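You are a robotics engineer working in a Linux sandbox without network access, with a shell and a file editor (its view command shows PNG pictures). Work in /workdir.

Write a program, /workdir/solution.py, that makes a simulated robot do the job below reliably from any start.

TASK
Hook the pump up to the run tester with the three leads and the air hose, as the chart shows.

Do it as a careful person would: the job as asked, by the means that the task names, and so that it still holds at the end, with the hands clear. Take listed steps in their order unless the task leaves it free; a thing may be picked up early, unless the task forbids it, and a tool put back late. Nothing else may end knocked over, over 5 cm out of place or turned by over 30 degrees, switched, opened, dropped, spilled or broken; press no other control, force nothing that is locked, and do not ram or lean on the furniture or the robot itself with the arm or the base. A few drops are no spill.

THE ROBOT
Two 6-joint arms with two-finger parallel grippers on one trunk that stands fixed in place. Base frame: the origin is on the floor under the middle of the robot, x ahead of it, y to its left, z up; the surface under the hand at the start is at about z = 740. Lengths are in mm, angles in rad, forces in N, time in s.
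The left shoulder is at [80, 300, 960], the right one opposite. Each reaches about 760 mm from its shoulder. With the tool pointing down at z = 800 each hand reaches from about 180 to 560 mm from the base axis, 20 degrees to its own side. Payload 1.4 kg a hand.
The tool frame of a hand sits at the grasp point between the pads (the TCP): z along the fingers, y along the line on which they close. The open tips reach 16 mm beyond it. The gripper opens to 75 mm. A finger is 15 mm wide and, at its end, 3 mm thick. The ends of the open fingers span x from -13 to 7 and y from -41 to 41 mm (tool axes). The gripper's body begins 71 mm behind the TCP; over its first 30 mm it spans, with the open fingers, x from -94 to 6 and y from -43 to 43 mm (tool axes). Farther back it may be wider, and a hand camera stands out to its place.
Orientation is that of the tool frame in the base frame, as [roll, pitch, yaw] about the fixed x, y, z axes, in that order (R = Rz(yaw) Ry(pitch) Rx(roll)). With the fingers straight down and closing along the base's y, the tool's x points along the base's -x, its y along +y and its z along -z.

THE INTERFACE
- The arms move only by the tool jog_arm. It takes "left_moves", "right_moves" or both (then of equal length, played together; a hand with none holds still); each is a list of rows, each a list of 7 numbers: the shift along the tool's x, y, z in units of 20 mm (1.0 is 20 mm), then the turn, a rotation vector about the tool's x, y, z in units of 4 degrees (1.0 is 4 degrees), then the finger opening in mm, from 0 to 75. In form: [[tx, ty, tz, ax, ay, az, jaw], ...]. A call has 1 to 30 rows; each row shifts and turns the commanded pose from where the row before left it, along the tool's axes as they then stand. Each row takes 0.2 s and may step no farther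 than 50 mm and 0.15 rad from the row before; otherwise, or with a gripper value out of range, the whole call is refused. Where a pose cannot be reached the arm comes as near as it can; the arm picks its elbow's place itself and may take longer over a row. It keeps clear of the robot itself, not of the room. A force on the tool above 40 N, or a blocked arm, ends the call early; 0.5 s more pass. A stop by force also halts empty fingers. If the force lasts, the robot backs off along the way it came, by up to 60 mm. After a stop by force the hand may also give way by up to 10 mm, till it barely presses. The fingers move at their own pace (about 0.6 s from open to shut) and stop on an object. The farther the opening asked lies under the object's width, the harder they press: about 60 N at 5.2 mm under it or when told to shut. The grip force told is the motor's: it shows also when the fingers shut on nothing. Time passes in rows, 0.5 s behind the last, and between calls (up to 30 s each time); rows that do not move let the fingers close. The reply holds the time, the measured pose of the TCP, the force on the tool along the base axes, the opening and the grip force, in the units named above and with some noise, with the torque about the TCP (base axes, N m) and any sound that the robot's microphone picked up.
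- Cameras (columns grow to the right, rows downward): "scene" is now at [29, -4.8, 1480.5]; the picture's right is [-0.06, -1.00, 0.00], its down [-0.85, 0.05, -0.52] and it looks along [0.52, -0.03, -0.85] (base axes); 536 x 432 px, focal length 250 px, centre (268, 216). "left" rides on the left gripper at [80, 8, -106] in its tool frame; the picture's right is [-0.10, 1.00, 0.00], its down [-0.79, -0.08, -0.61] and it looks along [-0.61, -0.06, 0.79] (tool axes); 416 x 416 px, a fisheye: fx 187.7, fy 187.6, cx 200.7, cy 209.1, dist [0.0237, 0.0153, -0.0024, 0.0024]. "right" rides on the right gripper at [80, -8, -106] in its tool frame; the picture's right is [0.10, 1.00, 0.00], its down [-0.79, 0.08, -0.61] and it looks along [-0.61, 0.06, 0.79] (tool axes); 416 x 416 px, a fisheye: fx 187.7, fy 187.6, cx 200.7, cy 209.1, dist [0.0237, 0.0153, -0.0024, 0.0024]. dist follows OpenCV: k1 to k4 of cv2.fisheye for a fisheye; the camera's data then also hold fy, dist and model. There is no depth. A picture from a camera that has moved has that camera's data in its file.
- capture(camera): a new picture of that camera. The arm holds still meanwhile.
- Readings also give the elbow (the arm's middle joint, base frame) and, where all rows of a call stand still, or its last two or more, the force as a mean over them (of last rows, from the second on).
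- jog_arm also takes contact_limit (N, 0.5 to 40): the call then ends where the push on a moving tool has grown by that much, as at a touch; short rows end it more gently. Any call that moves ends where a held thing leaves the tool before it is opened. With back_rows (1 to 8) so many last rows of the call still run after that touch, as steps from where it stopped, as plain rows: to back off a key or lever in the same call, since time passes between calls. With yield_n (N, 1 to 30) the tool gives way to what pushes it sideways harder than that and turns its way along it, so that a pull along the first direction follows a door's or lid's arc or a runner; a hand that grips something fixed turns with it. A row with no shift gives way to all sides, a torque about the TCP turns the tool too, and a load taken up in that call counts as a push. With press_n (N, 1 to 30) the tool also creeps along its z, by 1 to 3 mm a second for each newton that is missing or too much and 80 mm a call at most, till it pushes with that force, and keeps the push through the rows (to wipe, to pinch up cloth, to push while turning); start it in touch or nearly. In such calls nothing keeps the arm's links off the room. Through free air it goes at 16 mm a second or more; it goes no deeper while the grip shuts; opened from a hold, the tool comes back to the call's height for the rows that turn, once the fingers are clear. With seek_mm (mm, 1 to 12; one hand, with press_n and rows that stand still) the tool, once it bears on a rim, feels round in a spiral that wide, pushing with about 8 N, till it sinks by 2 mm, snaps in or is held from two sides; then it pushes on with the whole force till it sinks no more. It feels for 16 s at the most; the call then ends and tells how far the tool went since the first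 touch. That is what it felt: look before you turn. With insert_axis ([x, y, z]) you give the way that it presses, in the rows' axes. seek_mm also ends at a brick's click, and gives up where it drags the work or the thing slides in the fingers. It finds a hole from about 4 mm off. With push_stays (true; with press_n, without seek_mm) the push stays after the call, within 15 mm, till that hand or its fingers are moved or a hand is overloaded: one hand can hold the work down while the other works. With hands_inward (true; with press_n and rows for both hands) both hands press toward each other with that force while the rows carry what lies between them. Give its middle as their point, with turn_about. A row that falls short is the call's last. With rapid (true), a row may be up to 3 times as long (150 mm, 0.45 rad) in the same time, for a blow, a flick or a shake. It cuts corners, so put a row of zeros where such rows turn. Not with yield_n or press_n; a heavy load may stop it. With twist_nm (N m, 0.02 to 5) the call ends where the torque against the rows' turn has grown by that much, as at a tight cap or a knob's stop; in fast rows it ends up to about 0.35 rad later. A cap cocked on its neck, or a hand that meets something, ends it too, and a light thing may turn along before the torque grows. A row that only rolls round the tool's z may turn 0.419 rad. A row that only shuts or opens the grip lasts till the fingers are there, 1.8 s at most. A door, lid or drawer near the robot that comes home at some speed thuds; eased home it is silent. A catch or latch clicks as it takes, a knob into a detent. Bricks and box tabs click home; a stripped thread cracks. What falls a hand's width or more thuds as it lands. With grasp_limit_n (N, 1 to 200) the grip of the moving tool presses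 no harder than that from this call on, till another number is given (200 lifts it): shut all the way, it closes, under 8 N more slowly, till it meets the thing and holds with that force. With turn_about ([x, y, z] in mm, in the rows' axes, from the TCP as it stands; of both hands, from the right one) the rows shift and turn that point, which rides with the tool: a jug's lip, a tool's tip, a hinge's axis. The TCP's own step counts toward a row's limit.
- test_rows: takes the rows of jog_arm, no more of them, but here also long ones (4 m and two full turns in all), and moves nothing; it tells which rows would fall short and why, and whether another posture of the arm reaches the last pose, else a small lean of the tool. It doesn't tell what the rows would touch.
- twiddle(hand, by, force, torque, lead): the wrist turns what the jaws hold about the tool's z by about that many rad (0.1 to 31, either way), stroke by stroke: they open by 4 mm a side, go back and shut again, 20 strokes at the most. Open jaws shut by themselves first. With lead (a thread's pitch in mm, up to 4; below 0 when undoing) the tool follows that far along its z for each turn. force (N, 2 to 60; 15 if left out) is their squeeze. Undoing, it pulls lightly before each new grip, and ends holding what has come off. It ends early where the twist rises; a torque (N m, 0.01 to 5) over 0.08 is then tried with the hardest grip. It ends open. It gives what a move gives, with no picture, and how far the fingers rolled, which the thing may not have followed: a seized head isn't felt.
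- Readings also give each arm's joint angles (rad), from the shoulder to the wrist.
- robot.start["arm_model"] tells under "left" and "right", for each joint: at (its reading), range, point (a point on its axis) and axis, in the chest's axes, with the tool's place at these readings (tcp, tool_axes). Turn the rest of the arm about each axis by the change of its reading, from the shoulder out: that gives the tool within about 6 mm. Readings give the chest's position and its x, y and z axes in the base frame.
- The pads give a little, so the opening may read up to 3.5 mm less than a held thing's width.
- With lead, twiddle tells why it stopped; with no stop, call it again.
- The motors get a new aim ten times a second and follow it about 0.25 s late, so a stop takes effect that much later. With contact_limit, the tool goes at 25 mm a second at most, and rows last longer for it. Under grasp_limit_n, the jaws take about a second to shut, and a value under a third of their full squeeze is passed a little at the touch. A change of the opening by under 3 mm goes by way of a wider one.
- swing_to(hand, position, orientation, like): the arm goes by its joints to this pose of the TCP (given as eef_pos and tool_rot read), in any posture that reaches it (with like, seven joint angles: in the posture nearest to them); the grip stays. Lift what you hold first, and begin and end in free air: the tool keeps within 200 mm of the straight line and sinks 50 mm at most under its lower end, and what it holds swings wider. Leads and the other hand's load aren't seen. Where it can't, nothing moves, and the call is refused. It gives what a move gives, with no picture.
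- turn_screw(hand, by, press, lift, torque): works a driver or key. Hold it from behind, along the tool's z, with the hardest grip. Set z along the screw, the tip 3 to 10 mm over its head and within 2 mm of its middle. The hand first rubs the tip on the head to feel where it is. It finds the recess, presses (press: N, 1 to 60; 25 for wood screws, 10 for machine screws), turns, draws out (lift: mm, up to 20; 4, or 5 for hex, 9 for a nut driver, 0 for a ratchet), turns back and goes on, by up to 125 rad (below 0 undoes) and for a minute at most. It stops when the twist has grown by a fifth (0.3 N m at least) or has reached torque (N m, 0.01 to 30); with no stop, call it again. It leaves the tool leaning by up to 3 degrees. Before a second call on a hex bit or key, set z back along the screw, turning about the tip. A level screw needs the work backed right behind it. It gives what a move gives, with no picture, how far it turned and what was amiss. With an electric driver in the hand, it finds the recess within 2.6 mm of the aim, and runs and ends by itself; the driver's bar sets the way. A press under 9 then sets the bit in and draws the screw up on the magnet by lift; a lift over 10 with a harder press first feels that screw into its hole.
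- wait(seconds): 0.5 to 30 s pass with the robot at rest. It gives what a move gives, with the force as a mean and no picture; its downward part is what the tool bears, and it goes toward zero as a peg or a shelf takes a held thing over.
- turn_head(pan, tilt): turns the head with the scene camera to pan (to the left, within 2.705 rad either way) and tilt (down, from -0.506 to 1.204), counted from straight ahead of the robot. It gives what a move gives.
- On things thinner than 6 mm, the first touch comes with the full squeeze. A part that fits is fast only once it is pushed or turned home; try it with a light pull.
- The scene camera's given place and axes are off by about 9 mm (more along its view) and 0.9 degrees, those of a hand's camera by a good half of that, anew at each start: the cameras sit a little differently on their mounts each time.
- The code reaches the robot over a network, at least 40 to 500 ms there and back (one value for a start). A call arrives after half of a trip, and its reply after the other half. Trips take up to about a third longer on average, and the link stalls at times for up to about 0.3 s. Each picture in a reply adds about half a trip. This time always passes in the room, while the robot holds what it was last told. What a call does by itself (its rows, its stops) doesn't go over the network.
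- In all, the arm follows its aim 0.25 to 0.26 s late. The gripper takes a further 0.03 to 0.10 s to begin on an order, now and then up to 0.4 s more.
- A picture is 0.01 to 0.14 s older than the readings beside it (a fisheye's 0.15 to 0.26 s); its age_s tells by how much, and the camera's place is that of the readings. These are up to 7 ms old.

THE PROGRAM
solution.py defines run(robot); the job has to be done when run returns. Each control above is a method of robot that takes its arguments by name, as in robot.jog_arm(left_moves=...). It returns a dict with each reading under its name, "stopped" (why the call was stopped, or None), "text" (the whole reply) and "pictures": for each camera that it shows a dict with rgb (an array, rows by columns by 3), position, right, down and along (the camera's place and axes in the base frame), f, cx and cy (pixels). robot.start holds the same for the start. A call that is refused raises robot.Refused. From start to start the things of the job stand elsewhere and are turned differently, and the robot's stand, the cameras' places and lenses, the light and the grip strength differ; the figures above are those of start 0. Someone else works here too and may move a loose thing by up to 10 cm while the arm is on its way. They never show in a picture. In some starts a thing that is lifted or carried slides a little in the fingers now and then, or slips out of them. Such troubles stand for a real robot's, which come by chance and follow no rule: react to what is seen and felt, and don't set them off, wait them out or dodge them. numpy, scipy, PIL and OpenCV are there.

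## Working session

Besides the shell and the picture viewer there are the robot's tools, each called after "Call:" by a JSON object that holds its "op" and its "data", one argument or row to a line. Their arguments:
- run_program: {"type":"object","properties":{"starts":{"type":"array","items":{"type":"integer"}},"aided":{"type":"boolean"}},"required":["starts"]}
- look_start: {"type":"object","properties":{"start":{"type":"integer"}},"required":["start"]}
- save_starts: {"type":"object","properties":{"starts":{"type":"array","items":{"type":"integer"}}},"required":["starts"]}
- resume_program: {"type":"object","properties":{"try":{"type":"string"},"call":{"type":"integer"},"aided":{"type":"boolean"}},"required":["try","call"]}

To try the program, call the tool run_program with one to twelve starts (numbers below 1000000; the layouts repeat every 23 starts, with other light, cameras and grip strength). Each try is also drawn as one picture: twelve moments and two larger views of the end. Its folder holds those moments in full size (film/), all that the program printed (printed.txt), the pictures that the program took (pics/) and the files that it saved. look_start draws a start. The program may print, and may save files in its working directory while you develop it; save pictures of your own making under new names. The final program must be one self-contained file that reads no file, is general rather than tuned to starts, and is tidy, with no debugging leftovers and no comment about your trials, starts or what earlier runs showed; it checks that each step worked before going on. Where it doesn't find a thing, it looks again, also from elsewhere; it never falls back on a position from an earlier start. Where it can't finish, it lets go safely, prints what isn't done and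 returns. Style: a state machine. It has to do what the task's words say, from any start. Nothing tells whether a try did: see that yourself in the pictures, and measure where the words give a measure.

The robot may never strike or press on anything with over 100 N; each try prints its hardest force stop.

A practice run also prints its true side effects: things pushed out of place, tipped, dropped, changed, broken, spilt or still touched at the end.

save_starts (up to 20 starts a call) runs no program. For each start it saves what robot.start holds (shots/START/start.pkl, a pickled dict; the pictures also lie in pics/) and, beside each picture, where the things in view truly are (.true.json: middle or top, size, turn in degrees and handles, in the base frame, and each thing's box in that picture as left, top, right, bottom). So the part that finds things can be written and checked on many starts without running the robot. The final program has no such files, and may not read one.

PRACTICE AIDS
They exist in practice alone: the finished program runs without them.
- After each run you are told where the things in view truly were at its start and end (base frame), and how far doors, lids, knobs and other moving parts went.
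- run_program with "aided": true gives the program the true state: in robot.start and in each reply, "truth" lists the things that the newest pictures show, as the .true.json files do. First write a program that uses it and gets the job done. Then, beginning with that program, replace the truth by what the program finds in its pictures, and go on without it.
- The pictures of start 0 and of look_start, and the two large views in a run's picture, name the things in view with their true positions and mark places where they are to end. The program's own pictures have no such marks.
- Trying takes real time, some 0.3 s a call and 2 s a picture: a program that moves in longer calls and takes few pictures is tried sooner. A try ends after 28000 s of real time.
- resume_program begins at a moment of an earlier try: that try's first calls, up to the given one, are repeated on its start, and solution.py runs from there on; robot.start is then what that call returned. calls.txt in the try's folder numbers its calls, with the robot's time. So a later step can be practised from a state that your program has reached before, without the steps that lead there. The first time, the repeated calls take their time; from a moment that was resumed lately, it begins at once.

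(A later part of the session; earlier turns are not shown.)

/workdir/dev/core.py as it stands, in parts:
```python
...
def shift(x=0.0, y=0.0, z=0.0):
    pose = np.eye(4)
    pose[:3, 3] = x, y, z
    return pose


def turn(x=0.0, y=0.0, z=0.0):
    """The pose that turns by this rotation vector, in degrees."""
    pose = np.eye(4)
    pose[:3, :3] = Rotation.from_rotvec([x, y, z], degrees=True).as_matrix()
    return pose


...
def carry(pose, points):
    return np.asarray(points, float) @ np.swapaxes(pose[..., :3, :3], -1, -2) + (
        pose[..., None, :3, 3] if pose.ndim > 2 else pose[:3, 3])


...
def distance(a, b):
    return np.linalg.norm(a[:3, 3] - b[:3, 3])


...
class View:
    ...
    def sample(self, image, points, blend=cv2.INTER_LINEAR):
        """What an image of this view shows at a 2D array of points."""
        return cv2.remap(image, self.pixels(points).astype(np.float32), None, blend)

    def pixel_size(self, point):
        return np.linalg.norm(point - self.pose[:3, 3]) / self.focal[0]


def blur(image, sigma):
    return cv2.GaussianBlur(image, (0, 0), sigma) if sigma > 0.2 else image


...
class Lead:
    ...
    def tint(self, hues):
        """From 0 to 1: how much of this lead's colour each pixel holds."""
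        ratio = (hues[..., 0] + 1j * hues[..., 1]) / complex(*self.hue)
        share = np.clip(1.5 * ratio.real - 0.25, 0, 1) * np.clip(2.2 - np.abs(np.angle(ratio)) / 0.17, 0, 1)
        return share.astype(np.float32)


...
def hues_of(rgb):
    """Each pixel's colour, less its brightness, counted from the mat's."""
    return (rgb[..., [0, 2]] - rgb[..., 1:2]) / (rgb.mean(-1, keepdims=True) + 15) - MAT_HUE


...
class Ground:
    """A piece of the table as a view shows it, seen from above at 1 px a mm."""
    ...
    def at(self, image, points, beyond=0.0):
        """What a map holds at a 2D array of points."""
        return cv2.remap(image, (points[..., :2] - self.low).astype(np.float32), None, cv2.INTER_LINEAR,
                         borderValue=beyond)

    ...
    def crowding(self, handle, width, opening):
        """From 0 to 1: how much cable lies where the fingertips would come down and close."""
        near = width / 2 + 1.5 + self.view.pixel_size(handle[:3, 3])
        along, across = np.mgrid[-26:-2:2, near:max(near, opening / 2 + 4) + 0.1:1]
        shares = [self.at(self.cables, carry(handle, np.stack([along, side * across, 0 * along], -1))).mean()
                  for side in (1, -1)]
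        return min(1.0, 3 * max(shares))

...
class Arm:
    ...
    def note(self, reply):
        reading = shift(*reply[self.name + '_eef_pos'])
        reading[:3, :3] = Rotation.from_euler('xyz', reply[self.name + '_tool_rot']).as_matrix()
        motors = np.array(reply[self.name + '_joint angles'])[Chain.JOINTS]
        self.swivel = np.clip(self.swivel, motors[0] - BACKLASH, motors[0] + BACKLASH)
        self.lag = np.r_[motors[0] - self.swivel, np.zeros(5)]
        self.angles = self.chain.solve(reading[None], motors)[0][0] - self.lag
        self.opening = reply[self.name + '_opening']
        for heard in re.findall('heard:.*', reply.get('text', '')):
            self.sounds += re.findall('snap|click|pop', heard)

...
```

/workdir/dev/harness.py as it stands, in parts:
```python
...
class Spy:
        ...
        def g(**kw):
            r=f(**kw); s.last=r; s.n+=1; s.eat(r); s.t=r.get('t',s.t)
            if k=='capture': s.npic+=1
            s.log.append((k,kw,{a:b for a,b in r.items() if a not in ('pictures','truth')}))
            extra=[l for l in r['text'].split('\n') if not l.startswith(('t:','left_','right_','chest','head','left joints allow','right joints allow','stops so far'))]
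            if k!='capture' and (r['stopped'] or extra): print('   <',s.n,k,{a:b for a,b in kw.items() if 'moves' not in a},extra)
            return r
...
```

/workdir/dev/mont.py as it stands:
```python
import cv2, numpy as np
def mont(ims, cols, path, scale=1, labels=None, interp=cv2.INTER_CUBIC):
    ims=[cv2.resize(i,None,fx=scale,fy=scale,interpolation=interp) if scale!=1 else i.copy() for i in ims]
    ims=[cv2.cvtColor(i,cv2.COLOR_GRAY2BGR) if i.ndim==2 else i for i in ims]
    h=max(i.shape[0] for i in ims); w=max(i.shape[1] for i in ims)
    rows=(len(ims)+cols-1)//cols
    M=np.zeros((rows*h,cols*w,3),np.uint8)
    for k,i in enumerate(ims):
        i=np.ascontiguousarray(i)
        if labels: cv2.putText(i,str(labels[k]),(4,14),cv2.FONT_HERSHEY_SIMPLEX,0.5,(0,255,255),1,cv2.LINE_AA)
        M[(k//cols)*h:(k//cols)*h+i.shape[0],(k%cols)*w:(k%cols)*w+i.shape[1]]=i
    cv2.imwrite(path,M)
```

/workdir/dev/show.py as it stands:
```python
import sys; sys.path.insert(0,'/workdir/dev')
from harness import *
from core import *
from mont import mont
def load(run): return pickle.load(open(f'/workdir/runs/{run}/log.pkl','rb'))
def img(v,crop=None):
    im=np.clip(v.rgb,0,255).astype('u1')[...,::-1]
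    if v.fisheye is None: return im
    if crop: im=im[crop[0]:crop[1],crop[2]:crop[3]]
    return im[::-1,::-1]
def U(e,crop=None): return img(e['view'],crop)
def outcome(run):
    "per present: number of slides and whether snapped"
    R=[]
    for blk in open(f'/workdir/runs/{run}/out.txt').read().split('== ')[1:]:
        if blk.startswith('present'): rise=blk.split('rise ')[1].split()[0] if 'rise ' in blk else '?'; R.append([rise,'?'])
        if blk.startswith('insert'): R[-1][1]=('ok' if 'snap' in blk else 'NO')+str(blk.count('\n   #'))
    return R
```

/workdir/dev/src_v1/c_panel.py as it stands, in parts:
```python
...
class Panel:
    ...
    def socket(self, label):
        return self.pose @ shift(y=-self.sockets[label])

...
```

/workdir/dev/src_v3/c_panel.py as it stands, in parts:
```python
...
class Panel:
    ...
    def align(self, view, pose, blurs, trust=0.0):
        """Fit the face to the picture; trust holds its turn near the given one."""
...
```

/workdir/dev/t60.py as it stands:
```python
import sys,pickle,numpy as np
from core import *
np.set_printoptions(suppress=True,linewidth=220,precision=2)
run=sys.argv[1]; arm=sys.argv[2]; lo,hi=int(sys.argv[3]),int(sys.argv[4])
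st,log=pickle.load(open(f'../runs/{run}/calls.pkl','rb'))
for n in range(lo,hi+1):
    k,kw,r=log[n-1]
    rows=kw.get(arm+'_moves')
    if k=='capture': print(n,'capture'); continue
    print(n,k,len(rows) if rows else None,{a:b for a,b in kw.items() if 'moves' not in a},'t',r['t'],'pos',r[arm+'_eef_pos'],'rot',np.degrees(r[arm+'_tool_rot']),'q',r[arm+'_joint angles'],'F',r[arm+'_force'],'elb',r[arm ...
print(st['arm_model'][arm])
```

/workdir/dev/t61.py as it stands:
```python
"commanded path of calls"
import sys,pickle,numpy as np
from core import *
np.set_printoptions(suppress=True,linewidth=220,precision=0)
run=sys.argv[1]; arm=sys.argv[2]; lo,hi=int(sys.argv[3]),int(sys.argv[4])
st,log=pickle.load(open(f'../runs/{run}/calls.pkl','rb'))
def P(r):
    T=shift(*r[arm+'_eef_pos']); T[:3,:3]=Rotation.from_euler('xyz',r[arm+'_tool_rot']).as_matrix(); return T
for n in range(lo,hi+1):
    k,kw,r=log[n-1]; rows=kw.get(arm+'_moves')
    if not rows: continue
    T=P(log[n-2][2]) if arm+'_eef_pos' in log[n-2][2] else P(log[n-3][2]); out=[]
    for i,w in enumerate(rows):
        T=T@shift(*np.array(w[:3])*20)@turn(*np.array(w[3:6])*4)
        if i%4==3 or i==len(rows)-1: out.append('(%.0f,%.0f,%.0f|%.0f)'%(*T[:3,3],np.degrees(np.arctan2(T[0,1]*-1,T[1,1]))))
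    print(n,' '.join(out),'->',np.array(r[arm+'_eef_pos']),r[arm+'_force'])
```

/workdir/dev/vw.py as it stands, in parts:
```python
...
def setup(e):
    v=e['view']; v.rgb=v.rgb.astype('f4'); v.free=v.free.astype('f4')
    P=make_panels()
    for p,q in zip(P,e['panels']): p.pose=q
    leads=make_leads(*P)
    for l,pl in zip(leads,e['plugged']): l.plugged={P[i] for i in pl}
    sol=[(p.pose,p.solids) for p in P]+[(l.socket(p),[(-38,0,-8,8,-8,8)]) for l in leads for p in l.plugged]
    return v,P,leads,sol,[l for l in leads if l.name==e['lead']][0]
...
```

```bash
cd /workdir/dev; awk '/^== /{n=substr($3,2)+0; t=$2} n>=579 && t=="lay_down"' ../runs/027_start15/out.txt | grep "^==" | cut -d' ' -f3 | tr -d '#' | while read n; do python3 t61.py 027_start15 left $((n+1)) $((n+1)); done | cut -c1-220; cat > t67.py <<'E'
"crowding measures for all plug/move picks"
import sys,re,glob
from vw import *
rows=[]
for run in sorted(glob.glob('../runs/027_start*')):
    L=load(run.split('/')[-1]); txt=open(run+'/out.txt').read()
    for m in re.finditer(r'plan (\w+) (\w+) cost (\S+) plug \[(\S+) (\S+) (\S+) \| (\S+) .*? open (\S+) lean (\S+) .*\n.*\n== pick #(\d+) (.*)\n((?:(?!== survey).*\n)*)',txt):
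        kind,arm,cost,x,y,z,yaw,op,lean,n,rest,body=m.groups(); n=int(n)
        if kind=='pull': continue
        e=[e for e in L if e['n']<=n and e['who']!='scene'][-1]
        H=shift(float(x),float(y),float(z))@turn(z=float(yaw))
        v,P,leads,sol,own=setup(e); g=Ground(v,H[:2,3]-120,H[:2,3]+120,leads,sol)
        a,b=np.mgrid[-50:20:1,-30:30.1:1]; pts=carry(H,np.stack([a,b,0*a],-1))
        a,b=np.mgrid[25:-55:-.5,30:-30:-.5]; im=v.sample(v.rgb,carry(H,np.stack([a,b,0*a],-1)),cv2.INTER_CUBIC)*g.balance
        bad=re.findall(r'^(?:pick|lift|bring|lay_down|measure|withdraw): (.*)',body,re.M)
        rows.append(dict(run=run[12:],n=n,kind=kind,op=float(op),w=2*own.radius,px=v.pixel_size(H[:3,3]),cab=g.at(g.cables,pts),im=np.clip(im,0,255).astype('u1'),bad=bad,old=g.crowding(H,2*own.radius,float(op)),miss=body.count('== withdraw')))
pickle.dump(rows,open('t67.pkl','wb'))
E
python3 t67.py; grep -n "def mont" -A12 show.py
```

```text
606 (364,146,785|-117) (302,153,784|-117) (286,156,783|-117) -> [319. 150. 796.] [5.3, 0.8, -0.9]
673 (484,111,837|11) (485,110,899|11) (475,116,964|11) (474,171,981|11) (469,236,982|12) (454,296,982|12) (432,348,982|12) (418,372,982|11) -> [416. 369. 983.] [3.2, 0.9, 1.4]
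709 (416,179,789|13) (389,237,789|13) (362,274,787|13) (362,274,787|13) -> [425. 158. 790.] [-1.7, 1.1, 0.2]
739 (385,147,787|18) (394,214,787|18) (392,279,787|18) (379,341,787|17) (362,384,788|17) (362,384,788|17) -> [363. 380. 789.] [1.6, -0.3, 0.4]
770 (388,286,787|-28) (363,339,787|-28) (356,351,787|-28) -> [361. 350. 790.] [1.3, -0.2, -1.2]
809 (304,181,781|-34) (318,244,781|-34) (317,307,781|-34) (362,307,781|-34) -> [363. 305. 786.] [-1.8, 0.3, 0.0]
842 (396,195,789|-11) (372,255,790|-11) (339,305,788|-11) (329,315,787|-11) -> [399. 274. 824.] [16.9, -13.4, -6.8]
874 (409,277,788|-14) (386,338,787|-14) (356,389,787|-14) (356,389,787|-14) -> [360. 390. 789.] [0.9, 0.5, -0.8]
905 (404,264,787|-8) (388,324,787|-8) (364,377,787|-8) (356,389,787|-8) -> [360. 388. 791.] [1.6, -0.3, -1.5]
```

```bash
cd /workdir/dev; grep -n "def mont" -A9 *.py | head -14 | cut -c1-200; cat > t68.py <<'E'
from show import *
R=pickle.load(open('t67.pkl','rb'))
for r in R:
    near=r['w']/2+1.5+r['px']; far=max(near+2,r['op']/2+4); ys=np.arange(near,far+.1,1); xs=np.arange(-35,-2,1.)
    X,Y=np.meshgrid(xs,ys,indexing='ij'); v=[]
    for s in(1,-1):
        z=cv2.remap(r['cab'],(s*Y+30).astype('f4'),(X+50).astype('f4'),cv2.INTER_LINEAR).mean(1); v.append(np.convolve(z,np.ones(5)/5,'valid').max())
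    r['new']=max(v); r['both']=min(v)
R.sort(key=lambda r:-r['new']); print(len(R),np.percentile([r['new'] for r in R],[25,50,70,80,90]).round(2))
mont([r['im'][...,::-1].copy() for r in R[:50]],10,'/workdir/v/a.png',1,['%.2f %.2f %s'%(r['new'],r['old'],r['kind'][0]+('!' if r['bad'] else '')) for r in R[:50]])
for i,r in enumerate(R[:50]):
    if r['bad'] or r['miss']: print(i,r['run'],r['n'],'%.2f'%r['new'],r['miss'],[b[:36] for b in r['bad']])
print(sum(bool(r['bad']) for r in R[50:]),len(R[50:]))
E
python3 t68.py
```

```text
mont.py:2:def mont(ims, cols, path, scale=1, labels=None, interp=cv2.INTER_CUBIC):
mont.py-3-    ims=[cv2.resize(i,None,fx=scale,fy=scale,interpolation=interp) if scale!=1 else i.copy() for i in ims]
mont.py-4-    ims=[cv2.cvtColor(i,cv2.COLOR_GRAY2BGR) if i.ndim==2 else i for i in ims]
mont.py-5-    h=max(i.shape[0] for i in ims); w=max(i.shape[1] for i in ims)
mont.py-6-    rows=(len(ims)+cols-1)//cols
mont.py-7-    M=np.zeros((rows*h,cols*w,3),np.uint8)
mont.py-8-    for k,i in enumerate(ims):
mont.py-9-        i=np.ascontiguousarray(i)
mont.py-10-        if labels: cv2.putText(i,str(labels[k]),(4,14),cv2.FONT_HERSHEY_SIMPLEX,0.5,(0,255,255),1,cv2.LINE_AA)
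mont.py-11-        M[(k//cols)*h:(k//cols)*h+i.shape[0],(k%cols)*w:(k%cols)*w+i.shape[1]]=i
243 [0.  0.  0.  0.  0.7]
0 start14 810 0.95 0 ['the fingers came down on something']
1 start10 223 0.95 0 ['the fingers came down on something']
2 start16 200 0.94 0 ['stopped in row 5 (left hand): the fo']
3 start14 824 0.93 0 ['the fingers came down on something']
5 start14 622 0.88 0 ['the fingers shut to 4.6 mm']
6 start20 350 0.87 0 ['the arm fell short']
7 start5 441 0.86 0 ['the fingers came down on something']
9 start8 477 0.81 4 []
15 start16 502 0.78 0 ['the plug sits too far askew']
17 start20 233 0.75 0 ['the fingers shut to 4.4 mm']
18 start9 474 0.74 0 ['stopped in row 18 (left hand): the f']
19 start10 254 0.74 1 []
20 start15 490 0.74 0 ['the plug does not show between the f', 'the arm fell short']
21 start7 301 0.73 4 []
22 start21 257 0.73 0 ['stopped in row 19 (left hand): the f', 'the arm fell short']
24 start10 592 0.67 0 ['the fingers shut to 2.7 mm']
25 start8 256 0.66 2 []
26 start8 389 0.65 0 ['the fingers shut to 4.3 mm']
27 start10 540 0.64 0 ['the plug sits too far askew']
29 start15 565 0.50 0 ['the fingers came down on something']
35 start22 465 0.28 0 ['stopped in row 30 (left hand): the a']
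38 start16 442 0.23 0 ['the fingers came down on something']
39 start16 310 0.19 0 ['the fingers came down on something']
41 start10 381 0.05 0 ['the fingers came down on something']
42 start14 689 0.04 2 []
45 start5 640 0.02 0 ['the fingers came down on something']
46 start10 391 0.02 0 ['the fingers came down on something']
47 start5 584 0.02 0 ['the fingers came down on something']
48 start15 182 0.02 0 ['stopped in row 1 (left hand): the he']
49 start5 697 0.02 0 ['the fingers came down on something']
35 193
```

View /workdir/v/a.png

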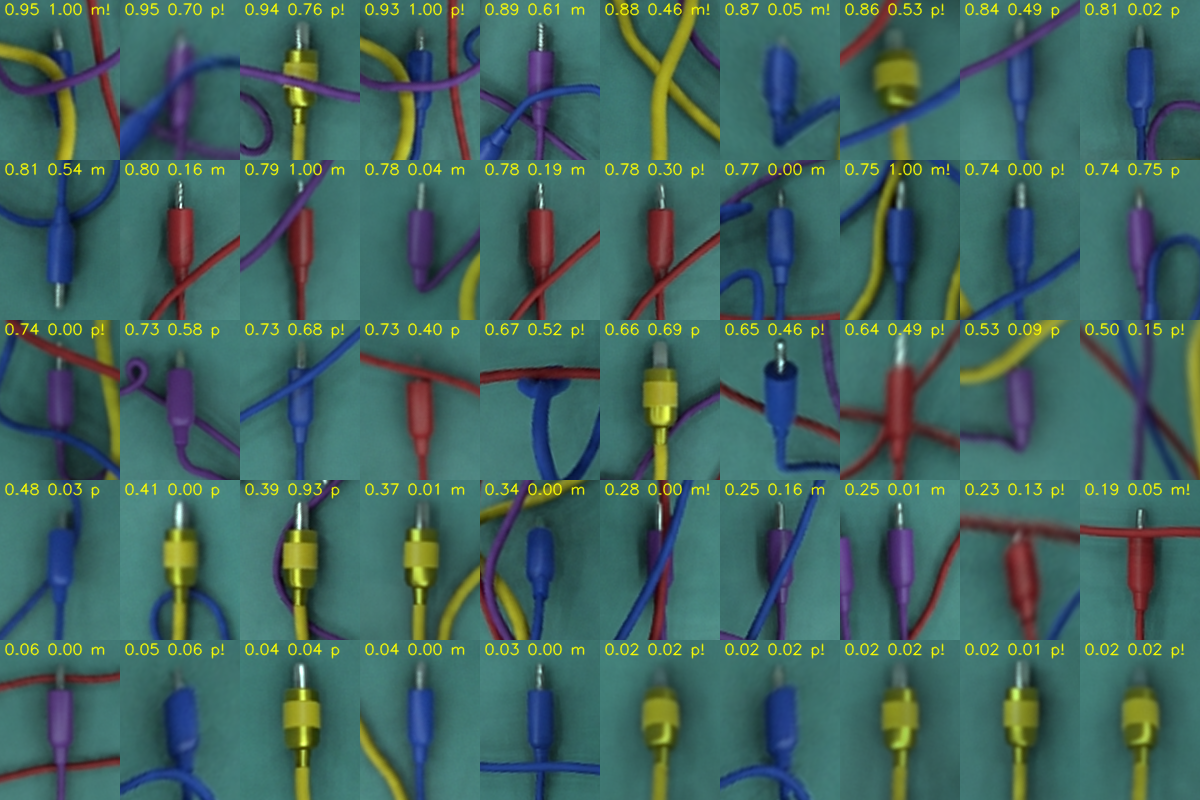

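```bash
cd /workdir/dev; python3 - <<'E'
from show import *
import re,glob
for s in (10,14,21,22,5,18):
    L=load(f'027_start{s}'); H={}
    for e in L:
        if e['who']!='scene' and e['tag']!='verify': continue
        for t in e['truth']:
            if 'plug' in t['name'] and abs(t['centre'][2]-802)<3.5:
                k=(t['name'].split()[0],round(t['centre'][1]/100)); v=tuple(int(c) for c in t['centre'])+(t.get('tilt'),)
                h=H.setdefault(k,[])
                if not h or h[-1][1][0]!=v[0]: h.append((e['n'],v))
    print('start',s)
    for k,h in H.items(): print('  ',k[0],' '.join(f'#{n}:{v}' for n,v in h).replace(', ',','))
    st,calls=pickle.load(open(f'../runs/027_start{s}/calls.pkl','rb'))
    print('   heard',[(n+1,c[0][0],re.findall('snap|click|pop|thud',' '.join(re.findall('heard:.*',c[2]['text'])))) for n,c in enumerate(calls) if 'heard' in c[2]['text']])
E
```

```text
start 10
   blue #120:(519,-140,802,90) #215:(517,-139,802,90)
   blue #164:(519,194,802,89)
   purple #189:(519,166,802,91) #215:(518,166,802,91) #520:(519,167,802,90)
   purple #295:(519,-68,802,89)
   red #520:(519,223,801,92)
   red #584:(519,-104,802,89)
   hose #707:(518,-188,801,92)
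   hose #915:(519,134,802,91)
   heard [(115, 'j', ['snap']), (159, 'j', ['snap']), (184, 'j', ['snap']), (206, 'j', ['pop']), (290, 'j', ['snap']), (515, 'j', ['snap']), (579, 'j', ['snap']), (676, 'j', ['snap']), (702, 'j', ['snap']), (725, 'j', ['thud']), (909, 'j', ['snap'])]
start 14
   purple #202:(519,32,801,92)
   blue #370:(519,-40,802,90) #894:(517,-40,802,91)
   red #569:(519,323,802,89) #731:(520,322,802,90) #935:(516,321,802,90)
   red #593:(519,-4,802,90)
   hose #619:(519,-88,802,90)
   hose #731:(518,234,802,90)
   purple #804:(518,265,802,89)
   blue #935:(519,294,802,90)
   heard [(197, 'j', ['snap']), (365, 'j', ['snap']), (564, 'j', ['snap']), (588, 'j', ['snap']), (614, 'j', ['snap']), (726, 'j', ['snap']), (800, 'j', ['snap']), (929, 'j', ['snap'])]
start 21
   purple #112:(519,266,802,90)
   purple #137:(518,32,802,89)
   hose #162:(519,-88,802,89)
   hose #204:(519,233,802,90)
   blue #238:(519,-40,802,90) #275:(516,-40,802,91)
   blue #321:(519,294,802,90)
   red #364:(519,322,802,90)
   red #404:(519,-4,802,90)
   heard [(107, 'j', ['snap']), (132, 'j', ['snap']), (157, 'j', ['snap']), (199, 'j', ['snap']), (233, 'j', ['snap']), (316, 'j', ['snap']), (359, 'j', ['snap']), (398, 'j', ['snap'])]
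start 22
   hose #218:(519,-238,802,90) #246:(518,-237,802,90)
   hose #246:(519,84,802,90) #483:(518,83,801,92)
   red #270:(519,172,802,90) #483:(518,171,801,92)
   red #314:(519,-154,802,90)
   blue #355:(519,-190,802,91) #483:(517,-189,802,90)
   blue #408:(519,144,802,90) #483:(515,143,802,91)
   purple #444:(518,116,802,90) #483:(517,116,801,91)
   purple #528:(519,-118,801,92)
   heard [(213, 'j', ['snap']), (240, 'j', ['snap']), (265, 'j', ['snap']), (309, 'j', ['snap']), (350, 'j', ['snap']), (403, 'j', ['snap']), (439, 'j', ['snap']), (522, 'j', ['snap'])]
start 5
   purple #101:(519,216,802,90)
   purple #124:(519,-18,802,90)
   blue #160:(519,244,802,90) #227:(520,244,802,90) #260:(519,244,802,91) #857:(520,244,802,90)
   blue #204:(518,-90,802,90)
   red #227:(520,272,802,91) #260:(519,272,802,90)
   red #260:(519,-54,802,90)
   hose #402:(518,-138,802,90) #529:(517,-137,802,90)
   heard [(96, 'j', ['snap']), (119, 'j', ['snap']), (155, 'j', ['snap']), (199, 'j', ['snap']), (222, 'j', ['snap']), (255, 'j', ['snap']), (397, 'j', ['snap']), (484, 'j', ['thud'])]
start 18
   purple #82:(519,66,802,90)
   purple #120:(519,-168,802,90)
   red #144:(519,122,802,91) #236:(520,122,802,90)
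   red #186:(519,-204,802,90)
   hose #211:(519,-288,802,90)
   hose #236:(520,34,802,90)
   blue #278:(519,-240,802,90)
   blue #303:(520,94,802,90)
   heard [(77, 'j', ['snap']), (115, 'j', ['snap']), (139, 'j', ['snap']), (181, 'j', ['snap']), (206, 'j', ['snap']), (231, 'j', ['snap']), (273, 'j', ['snap']), (297, 'j', ['snap'])]
```

```bash
cd /workdir/dev; cat > t69.py <<'E'
import sys,glob
from vw import *
def play_of(view,balance,lead,socket):
    x,y=np.mgrid[16:-48:-0.5,14:-14:-0.5]
    share=lead.tint(hues_of(np.maximum(view.sample(view.rgb,carry(socket,np.stack([x,y,0*x],-1)),cv2.INTER_CUBIC),0)*balance))
    eye=(inv(socket)@view.pose)[:3,3]; along=np.arange(0,40,1.)
    x,y=x[8:-16,6:-6,None],y[8:-16,6:-6,None]
    part=(-along-eye[0])/(x-eye[0])
    inside=(np.interp(along,*lead.outline)-np.hypot(eye[1]+part*(y-eye[1]),eye[2]*(1-part))).max(-1)/1.5
    edge=inside*np.exp(-inside**2); edge=np.where(edge>0,edge/edge[edge>0].sum(),-edge/edge[edge<0].sum())
    _,score,_,(col,row)=cv2.minMaxLoc(cv2.matchTemplate(share,edge.astype('f4'),cv2.TM_CCORR))
    return row/2-4,score
R=[];ims=[];labs=[]
for run in sorted(glob.glob('../runs/027_start*')):
    L=load(run.split('/')[-1])
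    for e in [e for e in L if e['tag']=='verify'][-2:]:
        v,P,leads,sol,own=setup(e); k=int(e['who']=='right'); p=P[k]
        f,m=p.align(v,p.pose,(2,1,.5),30); d=(f-p.pose)[:3,3]; out=[]
        for l in leads:
            if p not in l.plugged: continue
            T=[t for t in e['truth'] if t['name']==l.name.split()[0].replace('air','hose')+' plug' and abs(t['centre'][1]-l.socket(p)[1,3])<20]
            a=play_of(v,e['arms'][k]['balance'],l,l.socket(p)); b=play_of(v,e['arms'][k]['balance'],l,f@inv(p.pose)@l.socket(p))
            out.append('%s t%s %.1f %.1f (%.2f)'%(l.name[:3],T and int(T[0]['centre'][0]),a[0],b[0],b[1]))
        print(run[12:],e['who'][0],'m%.2f'%m,d,'rng %.0f'%distance(v.pose,p.pose),' | '.join(out))
E
python3 t69.py; sed -n 30,72p ../src/c_panel.py
```

```text
start10 l m0.97 [-2.6  0.6  3.4] rng 277 red t519 3.5 0.0 (0.50) | blu t519 -2.0 -1.5 (0.78) | pur t519 7.0 -2.0 (0.49) | air t519 -1.5 -1.0 (0.57)
start10 r m0.94 [-1.5 -0.9  0.9] rng 282 red t519 1.5 1.0 (0.60) | blu t517 3.5 3.0 (0.68) | pur t519 1.5 1.0 (0.81) | air t518 1.0 1.0 (0.81)
start14 l m0.96 [-1.9 -0.2  2.4] rng 277 red t516 3.5 3.0 (0.50) | blu t519 -2.0 -1.5 (0.83) | pur t518 -1.0 -1.0 (0.61) | air t518 0.0 0.5 (0.61)
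start14 r m0.95 [-2.5 -0.5  1.3] rng 282 red t519 2.5 1.0 (0.67) | blu t517 4.5 3.5 (0.80) | pur t519 2.5 0.5 (0.85) | air t519 1.5 0.5 (0.77)
start15 l m0.94 [-2.  -1.1  2.5] rng 284 red t518 6.0 5.5 (0.39) | blu t518 -2.0 -1.5 (0.81) | pur t[] -4.0 -4.0 (0.04) | air t518 -1.0 -0.5 (0.46)
start15 r m0.94 [-1.5 -0.2  1.1] rng 285 red t519 2.0 1.0 (0.54) | blu t519 1.5 1.0 (0.80) | air t519 1.5 1.0 (0.66)
start16 l m0.98 [-3.1  1.5  3.4] rng 274 red t469 6.5 5.5 (0.45) | blu t469 -1.0 -1.0 (0.87) | pur t469 -2.0 -2.0 (0.70) | air t469 -0.5 -0.5 (0.74)
start16 r m0.93 [-1.6 -0.2  1.8] rng 299 red t468 1.0 0.5 (0.60) | blu t469 1.5 1.5 (0.75) | pur t469 2.0 1.5 (0.81) | air t469 0.5 0.5 (0.82)
start18 l m0.96 [-3.3  0.3  2.7] rng 283 red t520 6.0 0.0 (0.41) | blu t520 -0.5 -1.5 (0.81) | pur t519 -0.5 -2.0 (0.55) | air t520 -1.5 -2.0 (0.28)
start18 r m0.96 [-2.8 -1.7  2.1] rng 299 red t519 1.5 0.0 (0.68) | blu t519 2.0 0.5 (0.83) | pur t519 1.5 0.0 (0.82) | air t519 0.5 -0.5 (0.77)
start20 l m0.97 [-2.5  0.5  3. ] rng 277 red t468 4.5 1.0 (0.53) | blu t469 -1.0 -1.5 (0.83) | pur t470 -1.5 -1.5 (0.63) | air t469 -1.0 -1.0 (0.60)
start20 r m0.91 [ 0.2 -0.8 -0.5] rng 296 red t469 1.5 1.5 (0.54) | blu t469 2.0 2.0 (0.63) | pur t469 1.5 1.0 (0.78) | air t469 0.0 0.5 (0.77)
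start21 l m0.96 [-2.   0.9  3.9] rng 269 red t519 4.0 0.0 (0.45) | blu t519 -3.5 -2.0 (0.85) | pur t519 -3.0 -2.0 (0.61) | air t519 -2.0 -0.5 (0.71)
start21 r m0.95 [-3.9 -0.5  1.8] rng 289 red t519 3.0 0.5 (0.68) | blu t516 6.5 4.0 (0.78) | pur t518 4.0 1.5 (0.85) | air t519 2.5 0.0 (0.78)
start22 l m0.97 [-3.5  0.4  2.5] rng 273 red t518 5.5 0.5 (0.52) | blu t515 3.5 2.0 (0.77) | pur t517 0.5 -0.5 (0.59) | air t518 0.5 -0.5 (0.60)
start22 r m0.91 [-0.3 -1.7  0. ] rng 285 red t519 1.5 1.0 (0.57) | blu t517 2.5 3.0 (0.67) | pur t519 1.5 1.5 (0.78) | air t518 0.0 0.5 (0.75)
start7 l m0.97 [-2.4  1.2  3.4] rng 278 red t520 4.5 0.0 (0.46) | blu t520 -2.5 -2.0 (0.84) | pur t518 -2.0 -1.0 (0.61) | air t519 -1.5 -1.0 (0.62)
start7 r m0.94 [-0.8 -0.6  1.1] rng 280 red t518 2.0 2.0 (0.64) | blu t519 0.5 0.5 (0.77) | pur t519 1.0 1.0 (0.85) | air t519 -0.5 -0.5 (0.83)
start8 l m0.97 [-1.3  0.8  2.3] rng 273 red t469 3.5 3.0 (0.47) | blu t469 -1.5 -1.0 (0.83) | pur t469 -2.5 -2.0 (0.66) | air t468 -1.0 0.0 (0.62)
start8 r m0.95 [-1.5 -0.9  0.5] rng 287 red t469 2.0 0.5 (0.66) | blu t469 2.0 1.0 (0.79) | pur t469 1.5 0.5 (0.85) | air t469 1.5 0.5 (0.83)
start9 l m0.95 [-3.2  0.5  3.7] rng 286 red t469 6.5 4.5 (0.38) | blu t468 -1.5 -1.5 (0.75) | pur t469 -4.0 -2.5 (0.50) | air t469 -1.5 -1.0 (0.46)
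start9 r m0.95 [-2.7  0.1  0.7] rng 286 red t469 2.5 0.5 (0.68) | blu t469 3.0 1.0 (0.77) | pur t469 2.5 0.5 (0.83) | air t469 2.0 0.0 (0.81)
            scores = cv2.matchTemplate(view.sample(view.rgb, carry(guess, points)), face, cv2.TM_CCOEFF_NORMED)
            _, score, _, (column, row) = cv2.minMaxLoc(scores)
            if score > best[0]:
                best = score, guess @ shift(0, wide - column * step, high - row * step)
        return best

    def align(self, view, pose, blurs, trust=0.0):
        """Fit the face to the picture; trust holds its turn near the given one."""
        start = pose
        for sigma in blurs:
            image = blur(gray(view.rgb), sigma)
            size = view.pixel_size(carry(pose, self.middle))
            face = blur(gray(self.rgb), np.sqrt(max(0, (sigma ** 2 + 0.4) * size ** 2 - 0.4)))
            down, across = np.gradient(face)
            ridge = cv2.Laplacian(blur(face, 0.8), -1)
            weights = np.ones_like(face)
            for _ in range(12):
                world = carry(pose, self.points)
                seen = view.sample(view.free, world) > 0.99
                if seen.mean() < 0.15:
                    return pose, 0.0
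                points, value, weight = self.points[seen], face[seen], weights[seen]
                found = view.sample(image, world, cv2.INTER_CUBIC)[seen]
                plane = np.column_stack([np.ones(len(points)), points[:, 1:] / 100])
                light = np.column_stack([plane * value[:, None], plane, ridge[seen]])
                for _ in range(2):
                    gains = np.linalg.lstsq(light * weight[:, None], found * weight, rcond=None)[0]
                    error = found - light @ gains
                    spread = 2.2 * np.median(np.abs(error)) + 0.12 * abs(gains[0]) * value.std() + 0.1
                    weight = 1 / (1 + (error / spread) ** 2)
                weights[seen] = weight
                sight = points - (inv(pose) @ view.pose)[:3, 3]
                slope = np.column_stack([np.zeros(len(points)), across[seen], down[seen]])
                slope[:, 0] = -(slope * sight).sum(1) / sight[:, 0]
                slope *= (plane @ gains[:3])[:, None]
                system = np.hstack([slope, np.radians(np.cross(points, slope)), light]) * (weight / spread)[:, None]
                hold = trust * np.eye(3, system.shape[1], 3)
                step = np.linalg.lstsq(np.vstack([system, hold]),
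                                       np.r_[error * weight / spread, trust * rotvec(inv(pose) @ start)], rcond=None)[0]
                pose = pose @ shift(*step[:3]) @ turn(*step[3:6])
                if np.abs(step[:6]).max() < 0.02:
                    break
        covariance = np.cov(found, value, aweights=weight)
```

```bash
cd /workdir/dev; cat > t70.py <<'E'
import sys,glob
from vw import *
def front_of(view,balance,lead,socket):
    x,y=np.mgrid[-12:14:0.25,-3:4:1.5]
    rgb=view.sample(view.rgb,carry(socket,np.stack([x,y,0*x],-1)),cv2.INTER_CUBIC).mean(1)*balance
    colour=(rgb[:,[0,2]]-rgb[:,1:2])@np.add(lead.hue,MAT_HUE)
    return x[np.diff(blur(colour[:,None],4)[:,0]).argmin(),0]
ims=[]
for run in sorted(glob.glob('../runs/027_start*')):
    L=load(run.split('/')[-1])
    for e in [e for e in L if e['tag']=='verify'][-2:]:
        v,P,leads,sol,own=setup(e); k=int(e['who']=='right'); p=P[k]; out=[]
        for l in leads:
            if p not in l.plugged: continue
            T=[t for t in e['truth'] if t['name']==l.name.split()[0].replace('air','hose')+' plug' and abs(t['centre'][1]-l.socket(p)[1,3])<20]
            out.append((l.name[:3],T and (519-int(T[0]['centre'][0])+25)%50-25,front_of(v,e['arms'][k]['balance'],l,l.socket(p))))
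        m=np.median([o[2] for o in out]); print(run[12:],e['who'][0],'med %.1f'%m,' | '.join('%s t%s %4.1f'%(a,b,m-c) for a,b,c in out))
        x,y=np.mgrid[25:-50:-.5,20:-140:-.5]
        if run[17:] in('14','21','22'): ims.append(np.clip(v.sample(v.rgb,carry(p.pose,np.stack([x,y,0*x],-1)),cv2.INTER_CUBIC),0,255).astype('u1')[...,::-1])
mont(ims,2,'/workdir/v/a.png',1.5)
E
python3 t70.py
```

```text
start10 l med 5.4 red t0  0.4 | blu t0 -0.4 | pur t0 -0.6 | air t0  3.9
start10 r med 2.2 red t0 -1.0 | blu t2  0.8 | pur t0 -0.8 | air t1  2.8
start14 l med 3.5 red t3  1.2 | blu t0 -2.5 | pur t1 -1.2 | air t1  3.8
start14 r med 1.1 red t0 -1.4 | blu t2  1.1 | pur t0 -1.1 | air t0  2.9
start15 l med 5.9 red t1  0.1 | blu t1 -0.1 | pur t[] -5.6 | air t1  4.4
start15 r med 3.0 red t0  0.0 | blu t0 -0.2 | air t0  2.0
start16 l med 4.6 red t0  0.4 | blu t0 -0.4 | pur t0 -1.1 | air t0  4.1
start16 r med 3.1 red t1 -0.6 | blu t0 -0.4 | pur t0  0.4 | air t0  2.6
start18 l med 4.8 red t-1  0.0 | blu t-1  0.0 | pur t0 -0.2 | air t-1  3.2
start18 r med 3.1 red t0 -0.4 | blu t0  0.4 | pur t0 -0.4 | air t0  3.9
start20 l med 4.1 red t1  0.6 | blu t0 -0.9 | pur t-1 -0.6 | air t0  3.1
start20 r med 3.4 red t0 -0.1 | blu t0 -0.1 | pur t0  0.1 | air t0  1.9
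start21 l med 6.9 red t0  0.1 | blu t0 -0.4 | pur t0 -0.1 | air t0  3.9
start21 r med -0.9 red t0 -2.6 | blu t3  1.1 | pur t1 -1.1 | air t0  2.4
start22 l med 1.4 red t1 -1.4 | blu t4  1.1 | pur t2 -1.1 | air t1  2.1
start22 r med 2.8 red t0 -0.8 | blu t2  0.2 | pur t0 -0.2 | air t1  2.2
start7 l med 5.5 red t-1 -0.2 | blu t-1 -1.0 | pur t1  0.2 | air t0  3.0
start7 r med 3.5 red t1  0.5 | blu t0 -1.0 | pur t0 -0.5 | air t0  2.2
start8 l med 5.5 red t0  0.0 | blu t0  0.0 | pur t0 -0.5 | air t1  4.8
start8 r med 2.8 red t0  0.0 | blu t0  0.0 | pur t0 -0.5 | air t0  4.8
start9 l med 5.5 red t0 -0.2 | blu t1  0.2 | pur t0 -1.5 | air t0  3.8
start9 r med 1.9 red t0 -0.4 | blu t0  0.1 | pur t0 -0.1 | air t0  4.1
```

View /workdir/v/a.png

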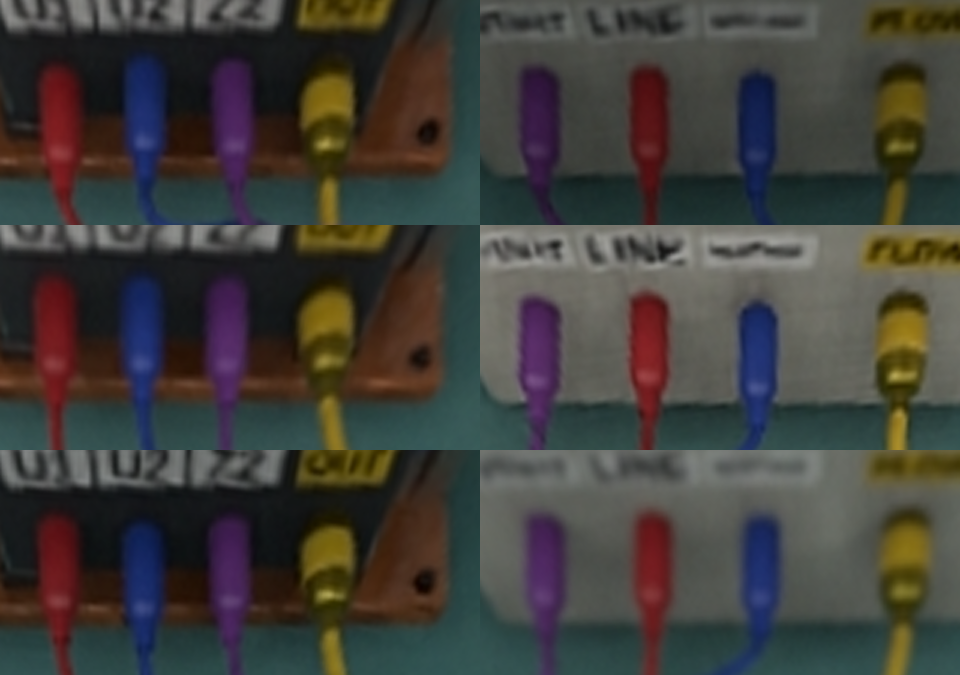

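```bash
cd /workdir/dev; grep -h -o "out of reach.*" ../runs/027_start*/out.txt | sed 's/[0-9.]\+/N/g' | cut -c1-150 | sort | uniq -c | sort -rn | head; grep -B3 "^pick: the arm fell\|^survey: the arm fell" ../runs/027_start{20,15}/out.txt | grep "<" | cut -c1-330 | head -6; python3 t60.py 027_start20 left 278 293 | cut -c1-210 | head -17;  python3 t61.py 027_start20 left 283 284;  python3 t60.py 027_start15 right 424 431 | cut -c1-210 | head -8
```

```text
      5 out of reach, approached as far as the arm can: row N (row N: the arm would meet the robot's body; short by N mm and N rad)"]
      2 out of reach, approached as far as the arm can: row N (row N: the arm would meet the other arm; short by N mm and N rad)']
      1 out of reach, approached as far as the arm can: row N (row N: the arm can't take that pose from this posture; short by N mm and N rad)"]
../runs/027_start20/out.txt-   < 285 jog_arm {} ['hardest press of base, trunk or arm so far: 37 N']
../runs/027_start20/out.txt-   < 286 jog_arm {} ['hardest press of base, trunk or arm so far: 37 N']
../runs/027_start20/out.txt-   < 289 jog_arm {} ['hardest press of base, trunk or arm so far: 37 N']
../runs/027_start20/out.txt-   < 290 jog_arm {} ['hardest press of base, trunk or arm so far: 37 N']
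../runs/027_start20/out.txt-   < 301 jog_arm {} ['hardest press of base, trunk or arm so far: 37 N']
../runs/027_start20/out.txt-   < 302 jog_arm {} ['hardest press of base, trunk or arm so far: 37 N']
278 capture
279 jog_arm 30 {} t 763.9 pos [467.8, 67.8, 1007.7] rot [178.82  25.73 150.29] q [0.525, 0.559, 0.0, 1.014, 1.121, 1.595, 0.007] F [-4.4, 3.3, -2.0] elb [196.5, 220.4, 1182.4] 
280 jog_arm 14 {} t 767.5 pos [333.2, -198.1, 904.1] rot [178.99  29.39 119.92] q [1.077, 0.969, 0.0, 0.74, 0.92, 1.602, 0.024] F [-0.3, -0.3, -0.7] elb [171.2, 91.4, 1107.0] 
281 capture
282 jog_arm 26 {} t 779.3 pos [205.9, 534.9, 998.7] rot [ 178.02   18.79 -126.28] q [-0.997, -0.119, 0.0, 1.857, 1.073, 1.585, -0.058] F [0.3, -0.9, -1.2] elb [54.5, 290.0, 1222.7] 
283 jog_arm None {} t 783.5 pos [205.9, 535.0, 998.8] rot [ 178.08   18.79 -126.28] q [-0.998, -0.119, 0.0, 1.857, 1.073, 1.585, -0.058] F [-0.3, -1.6, -0.6] elb [54.5, 290.0, 1222.7] 
284 capture
285 jog_arm 30 {} t 794.0 pos [439.1, -92.3, 1001.0] rot [-177.22   41.71  114.02] q [0.731, 0.663, 0.0, 0.97, 0.841, 1.248, -0.328] F [-3.2, 3.2, -1.9] elb [195.2, 177.2, 1169.2] 
286 jog_arm 15 {} t 797.8 pos [352.0, -286.3, 850.4] rot [178.59  53.29  76.72] q [0.995, 1.251, 0.0, 0.576, 0.552, 0.972, -0.55] F [-6.6, 3.7, 6.4] elb [206.4, 73.5, 1040.2] 
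287 jog_arm 5 {} t 799.5 pos [341.4, -278.0, 859.7] rot [-179.16   49.5    81.19] q [1.016, 1.197, 0.0, 0.613, 0.614, 1.04, -0.513] F [-2.5, 1.9, 0.8] elb [200.1, 74.0, 1053.4] 
288 jog_arm None {} t 801.5 pos [346.0, -283.6, 880.4] rot [177.79  51.68  78.9 ] q [1.014, 1.173, 0.0, 0.604, 0.597, 1.04, -0.513] F [-3.6, 3.4, 5.3] elb [200.1, 74.8, 1064.6] 
289 jog_arm 30 {} t 808.5 pos [173.5, 530.5, 1014.8] rot [ 177.67   20.51 -123.76] q [-1.094, -0.215, 0.0, 1.878, 1.119, 1.573, -0.105] F [0.4, -1.7, -2.1] elb [41.9, 267.5, 1218.8] 
290 jog_arm 1 {} t 809.4 pos [173.6, 530.4, 1014.7] rot [ 177.62   20.51 -123.82] q [-1.093, -0.215, 0.0, 1.878, 1.119, 1.573, -0.105] F [0.5, -0.4, -0.2] elb [41.9, 267.5, 1218.8] 
291 jog_arm None {} t 811.1 pos [173.6, 530.5, 1014.8] rot [ 177.62   20.51 -123.82] q [-1.093, -0.215, 0.0, 1.878, 1.119, 1.573, -0.105] F [0.4, -1.7, -0.4] elb [41.9, 267.5, 1218.8] 
292 jog_arm None {} t 814.0 pos [173.6, 530.5, 1014.8] rot [ 177.62   20.51 -123.82] q [-1.094, -0.215, 0.0, 1.878, 1.119, 1.573, -0.105] F [0.1, -1.1, 0.0] elb [41.9, 267.5, 1218.8] 
293 capture
{'at': [0.63739, 0.02635, 0.0, 1.58284, 1.52978, 1.56539, 0.6346], 'range': [[-2.58309, 3.01942], [-1.53589, 2.05949], [0.0, 0.0], [0.03491, 3.05433], [-1.53589, 1.53589], [0.03491, 3.10669], [-2.05949, 2.05949
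424 jog_arm None {} t 1111.0 pos [209.8, -558.7, 1004.5] rot [-179.39   24.58  128.92] q [-1.056, -0.122, 0.0, 1.857, 0.983, 1.515, -0.148] F [0.2, 0.1, -0.3] elb [54.7, -286.8, 1221.8] 
425 capture
426 jog_arm 30 {} t 1120.5 pos [505.7, -42.5, 934.3] rot [-176.7    31.8  -120.61] q [0.489, 0.642, 0.0, 1.201, 0.785, 1.344, -0.471] F [3.0, 0.2, 0.8] elb [219.3, -212.6, 1171.0] 
427 jog_arm 12 {} t 1123.4 pos [379.1, 204.1, 873.7] rot [-175.33   33.52  -84.4 ] q [0.965, 1.124, 0.0, 0.583, 0.918, 1.272, -0.6] F [-3.6, -6.1, -1.7] elb [207.9, -90.8, 1076.3] 
428 capture
429 jog_arm 30 {} t 1132.7 pos [203.4, -562.3, 1062.0] rot [-178.02   24.98  140.32] q [-1.093, -0.084, 0.0, 1.588, 1.216, 1.438, -0.363] F [1.7, -3.7, 2.2] elb [58.7, -297.9, 1224.3] 
430 jog_arm 5 {} t 1134.2 pos [215.2, -558.2, 1005.4] rot [-179.22   24.92  129.6 ] q [-1.038, -0.119, 0.0, 1.85, 0.977, 1.518, -0.145] F [0.6, -1.9, 1.1] elb [54.1, -289.5, 1221.9] 
431 jog_arm None {} t 1141.1 pos [215.2, -558.1, 1005.2] rot [-179.22   24.92  129.72] q [-1.038, -0.119, 0.0, 1.852, 0.977, 1.518, -0.145] F [-0.8, -1.2, 0.5] elb [54.1, -289.5, 1221.9] 
```

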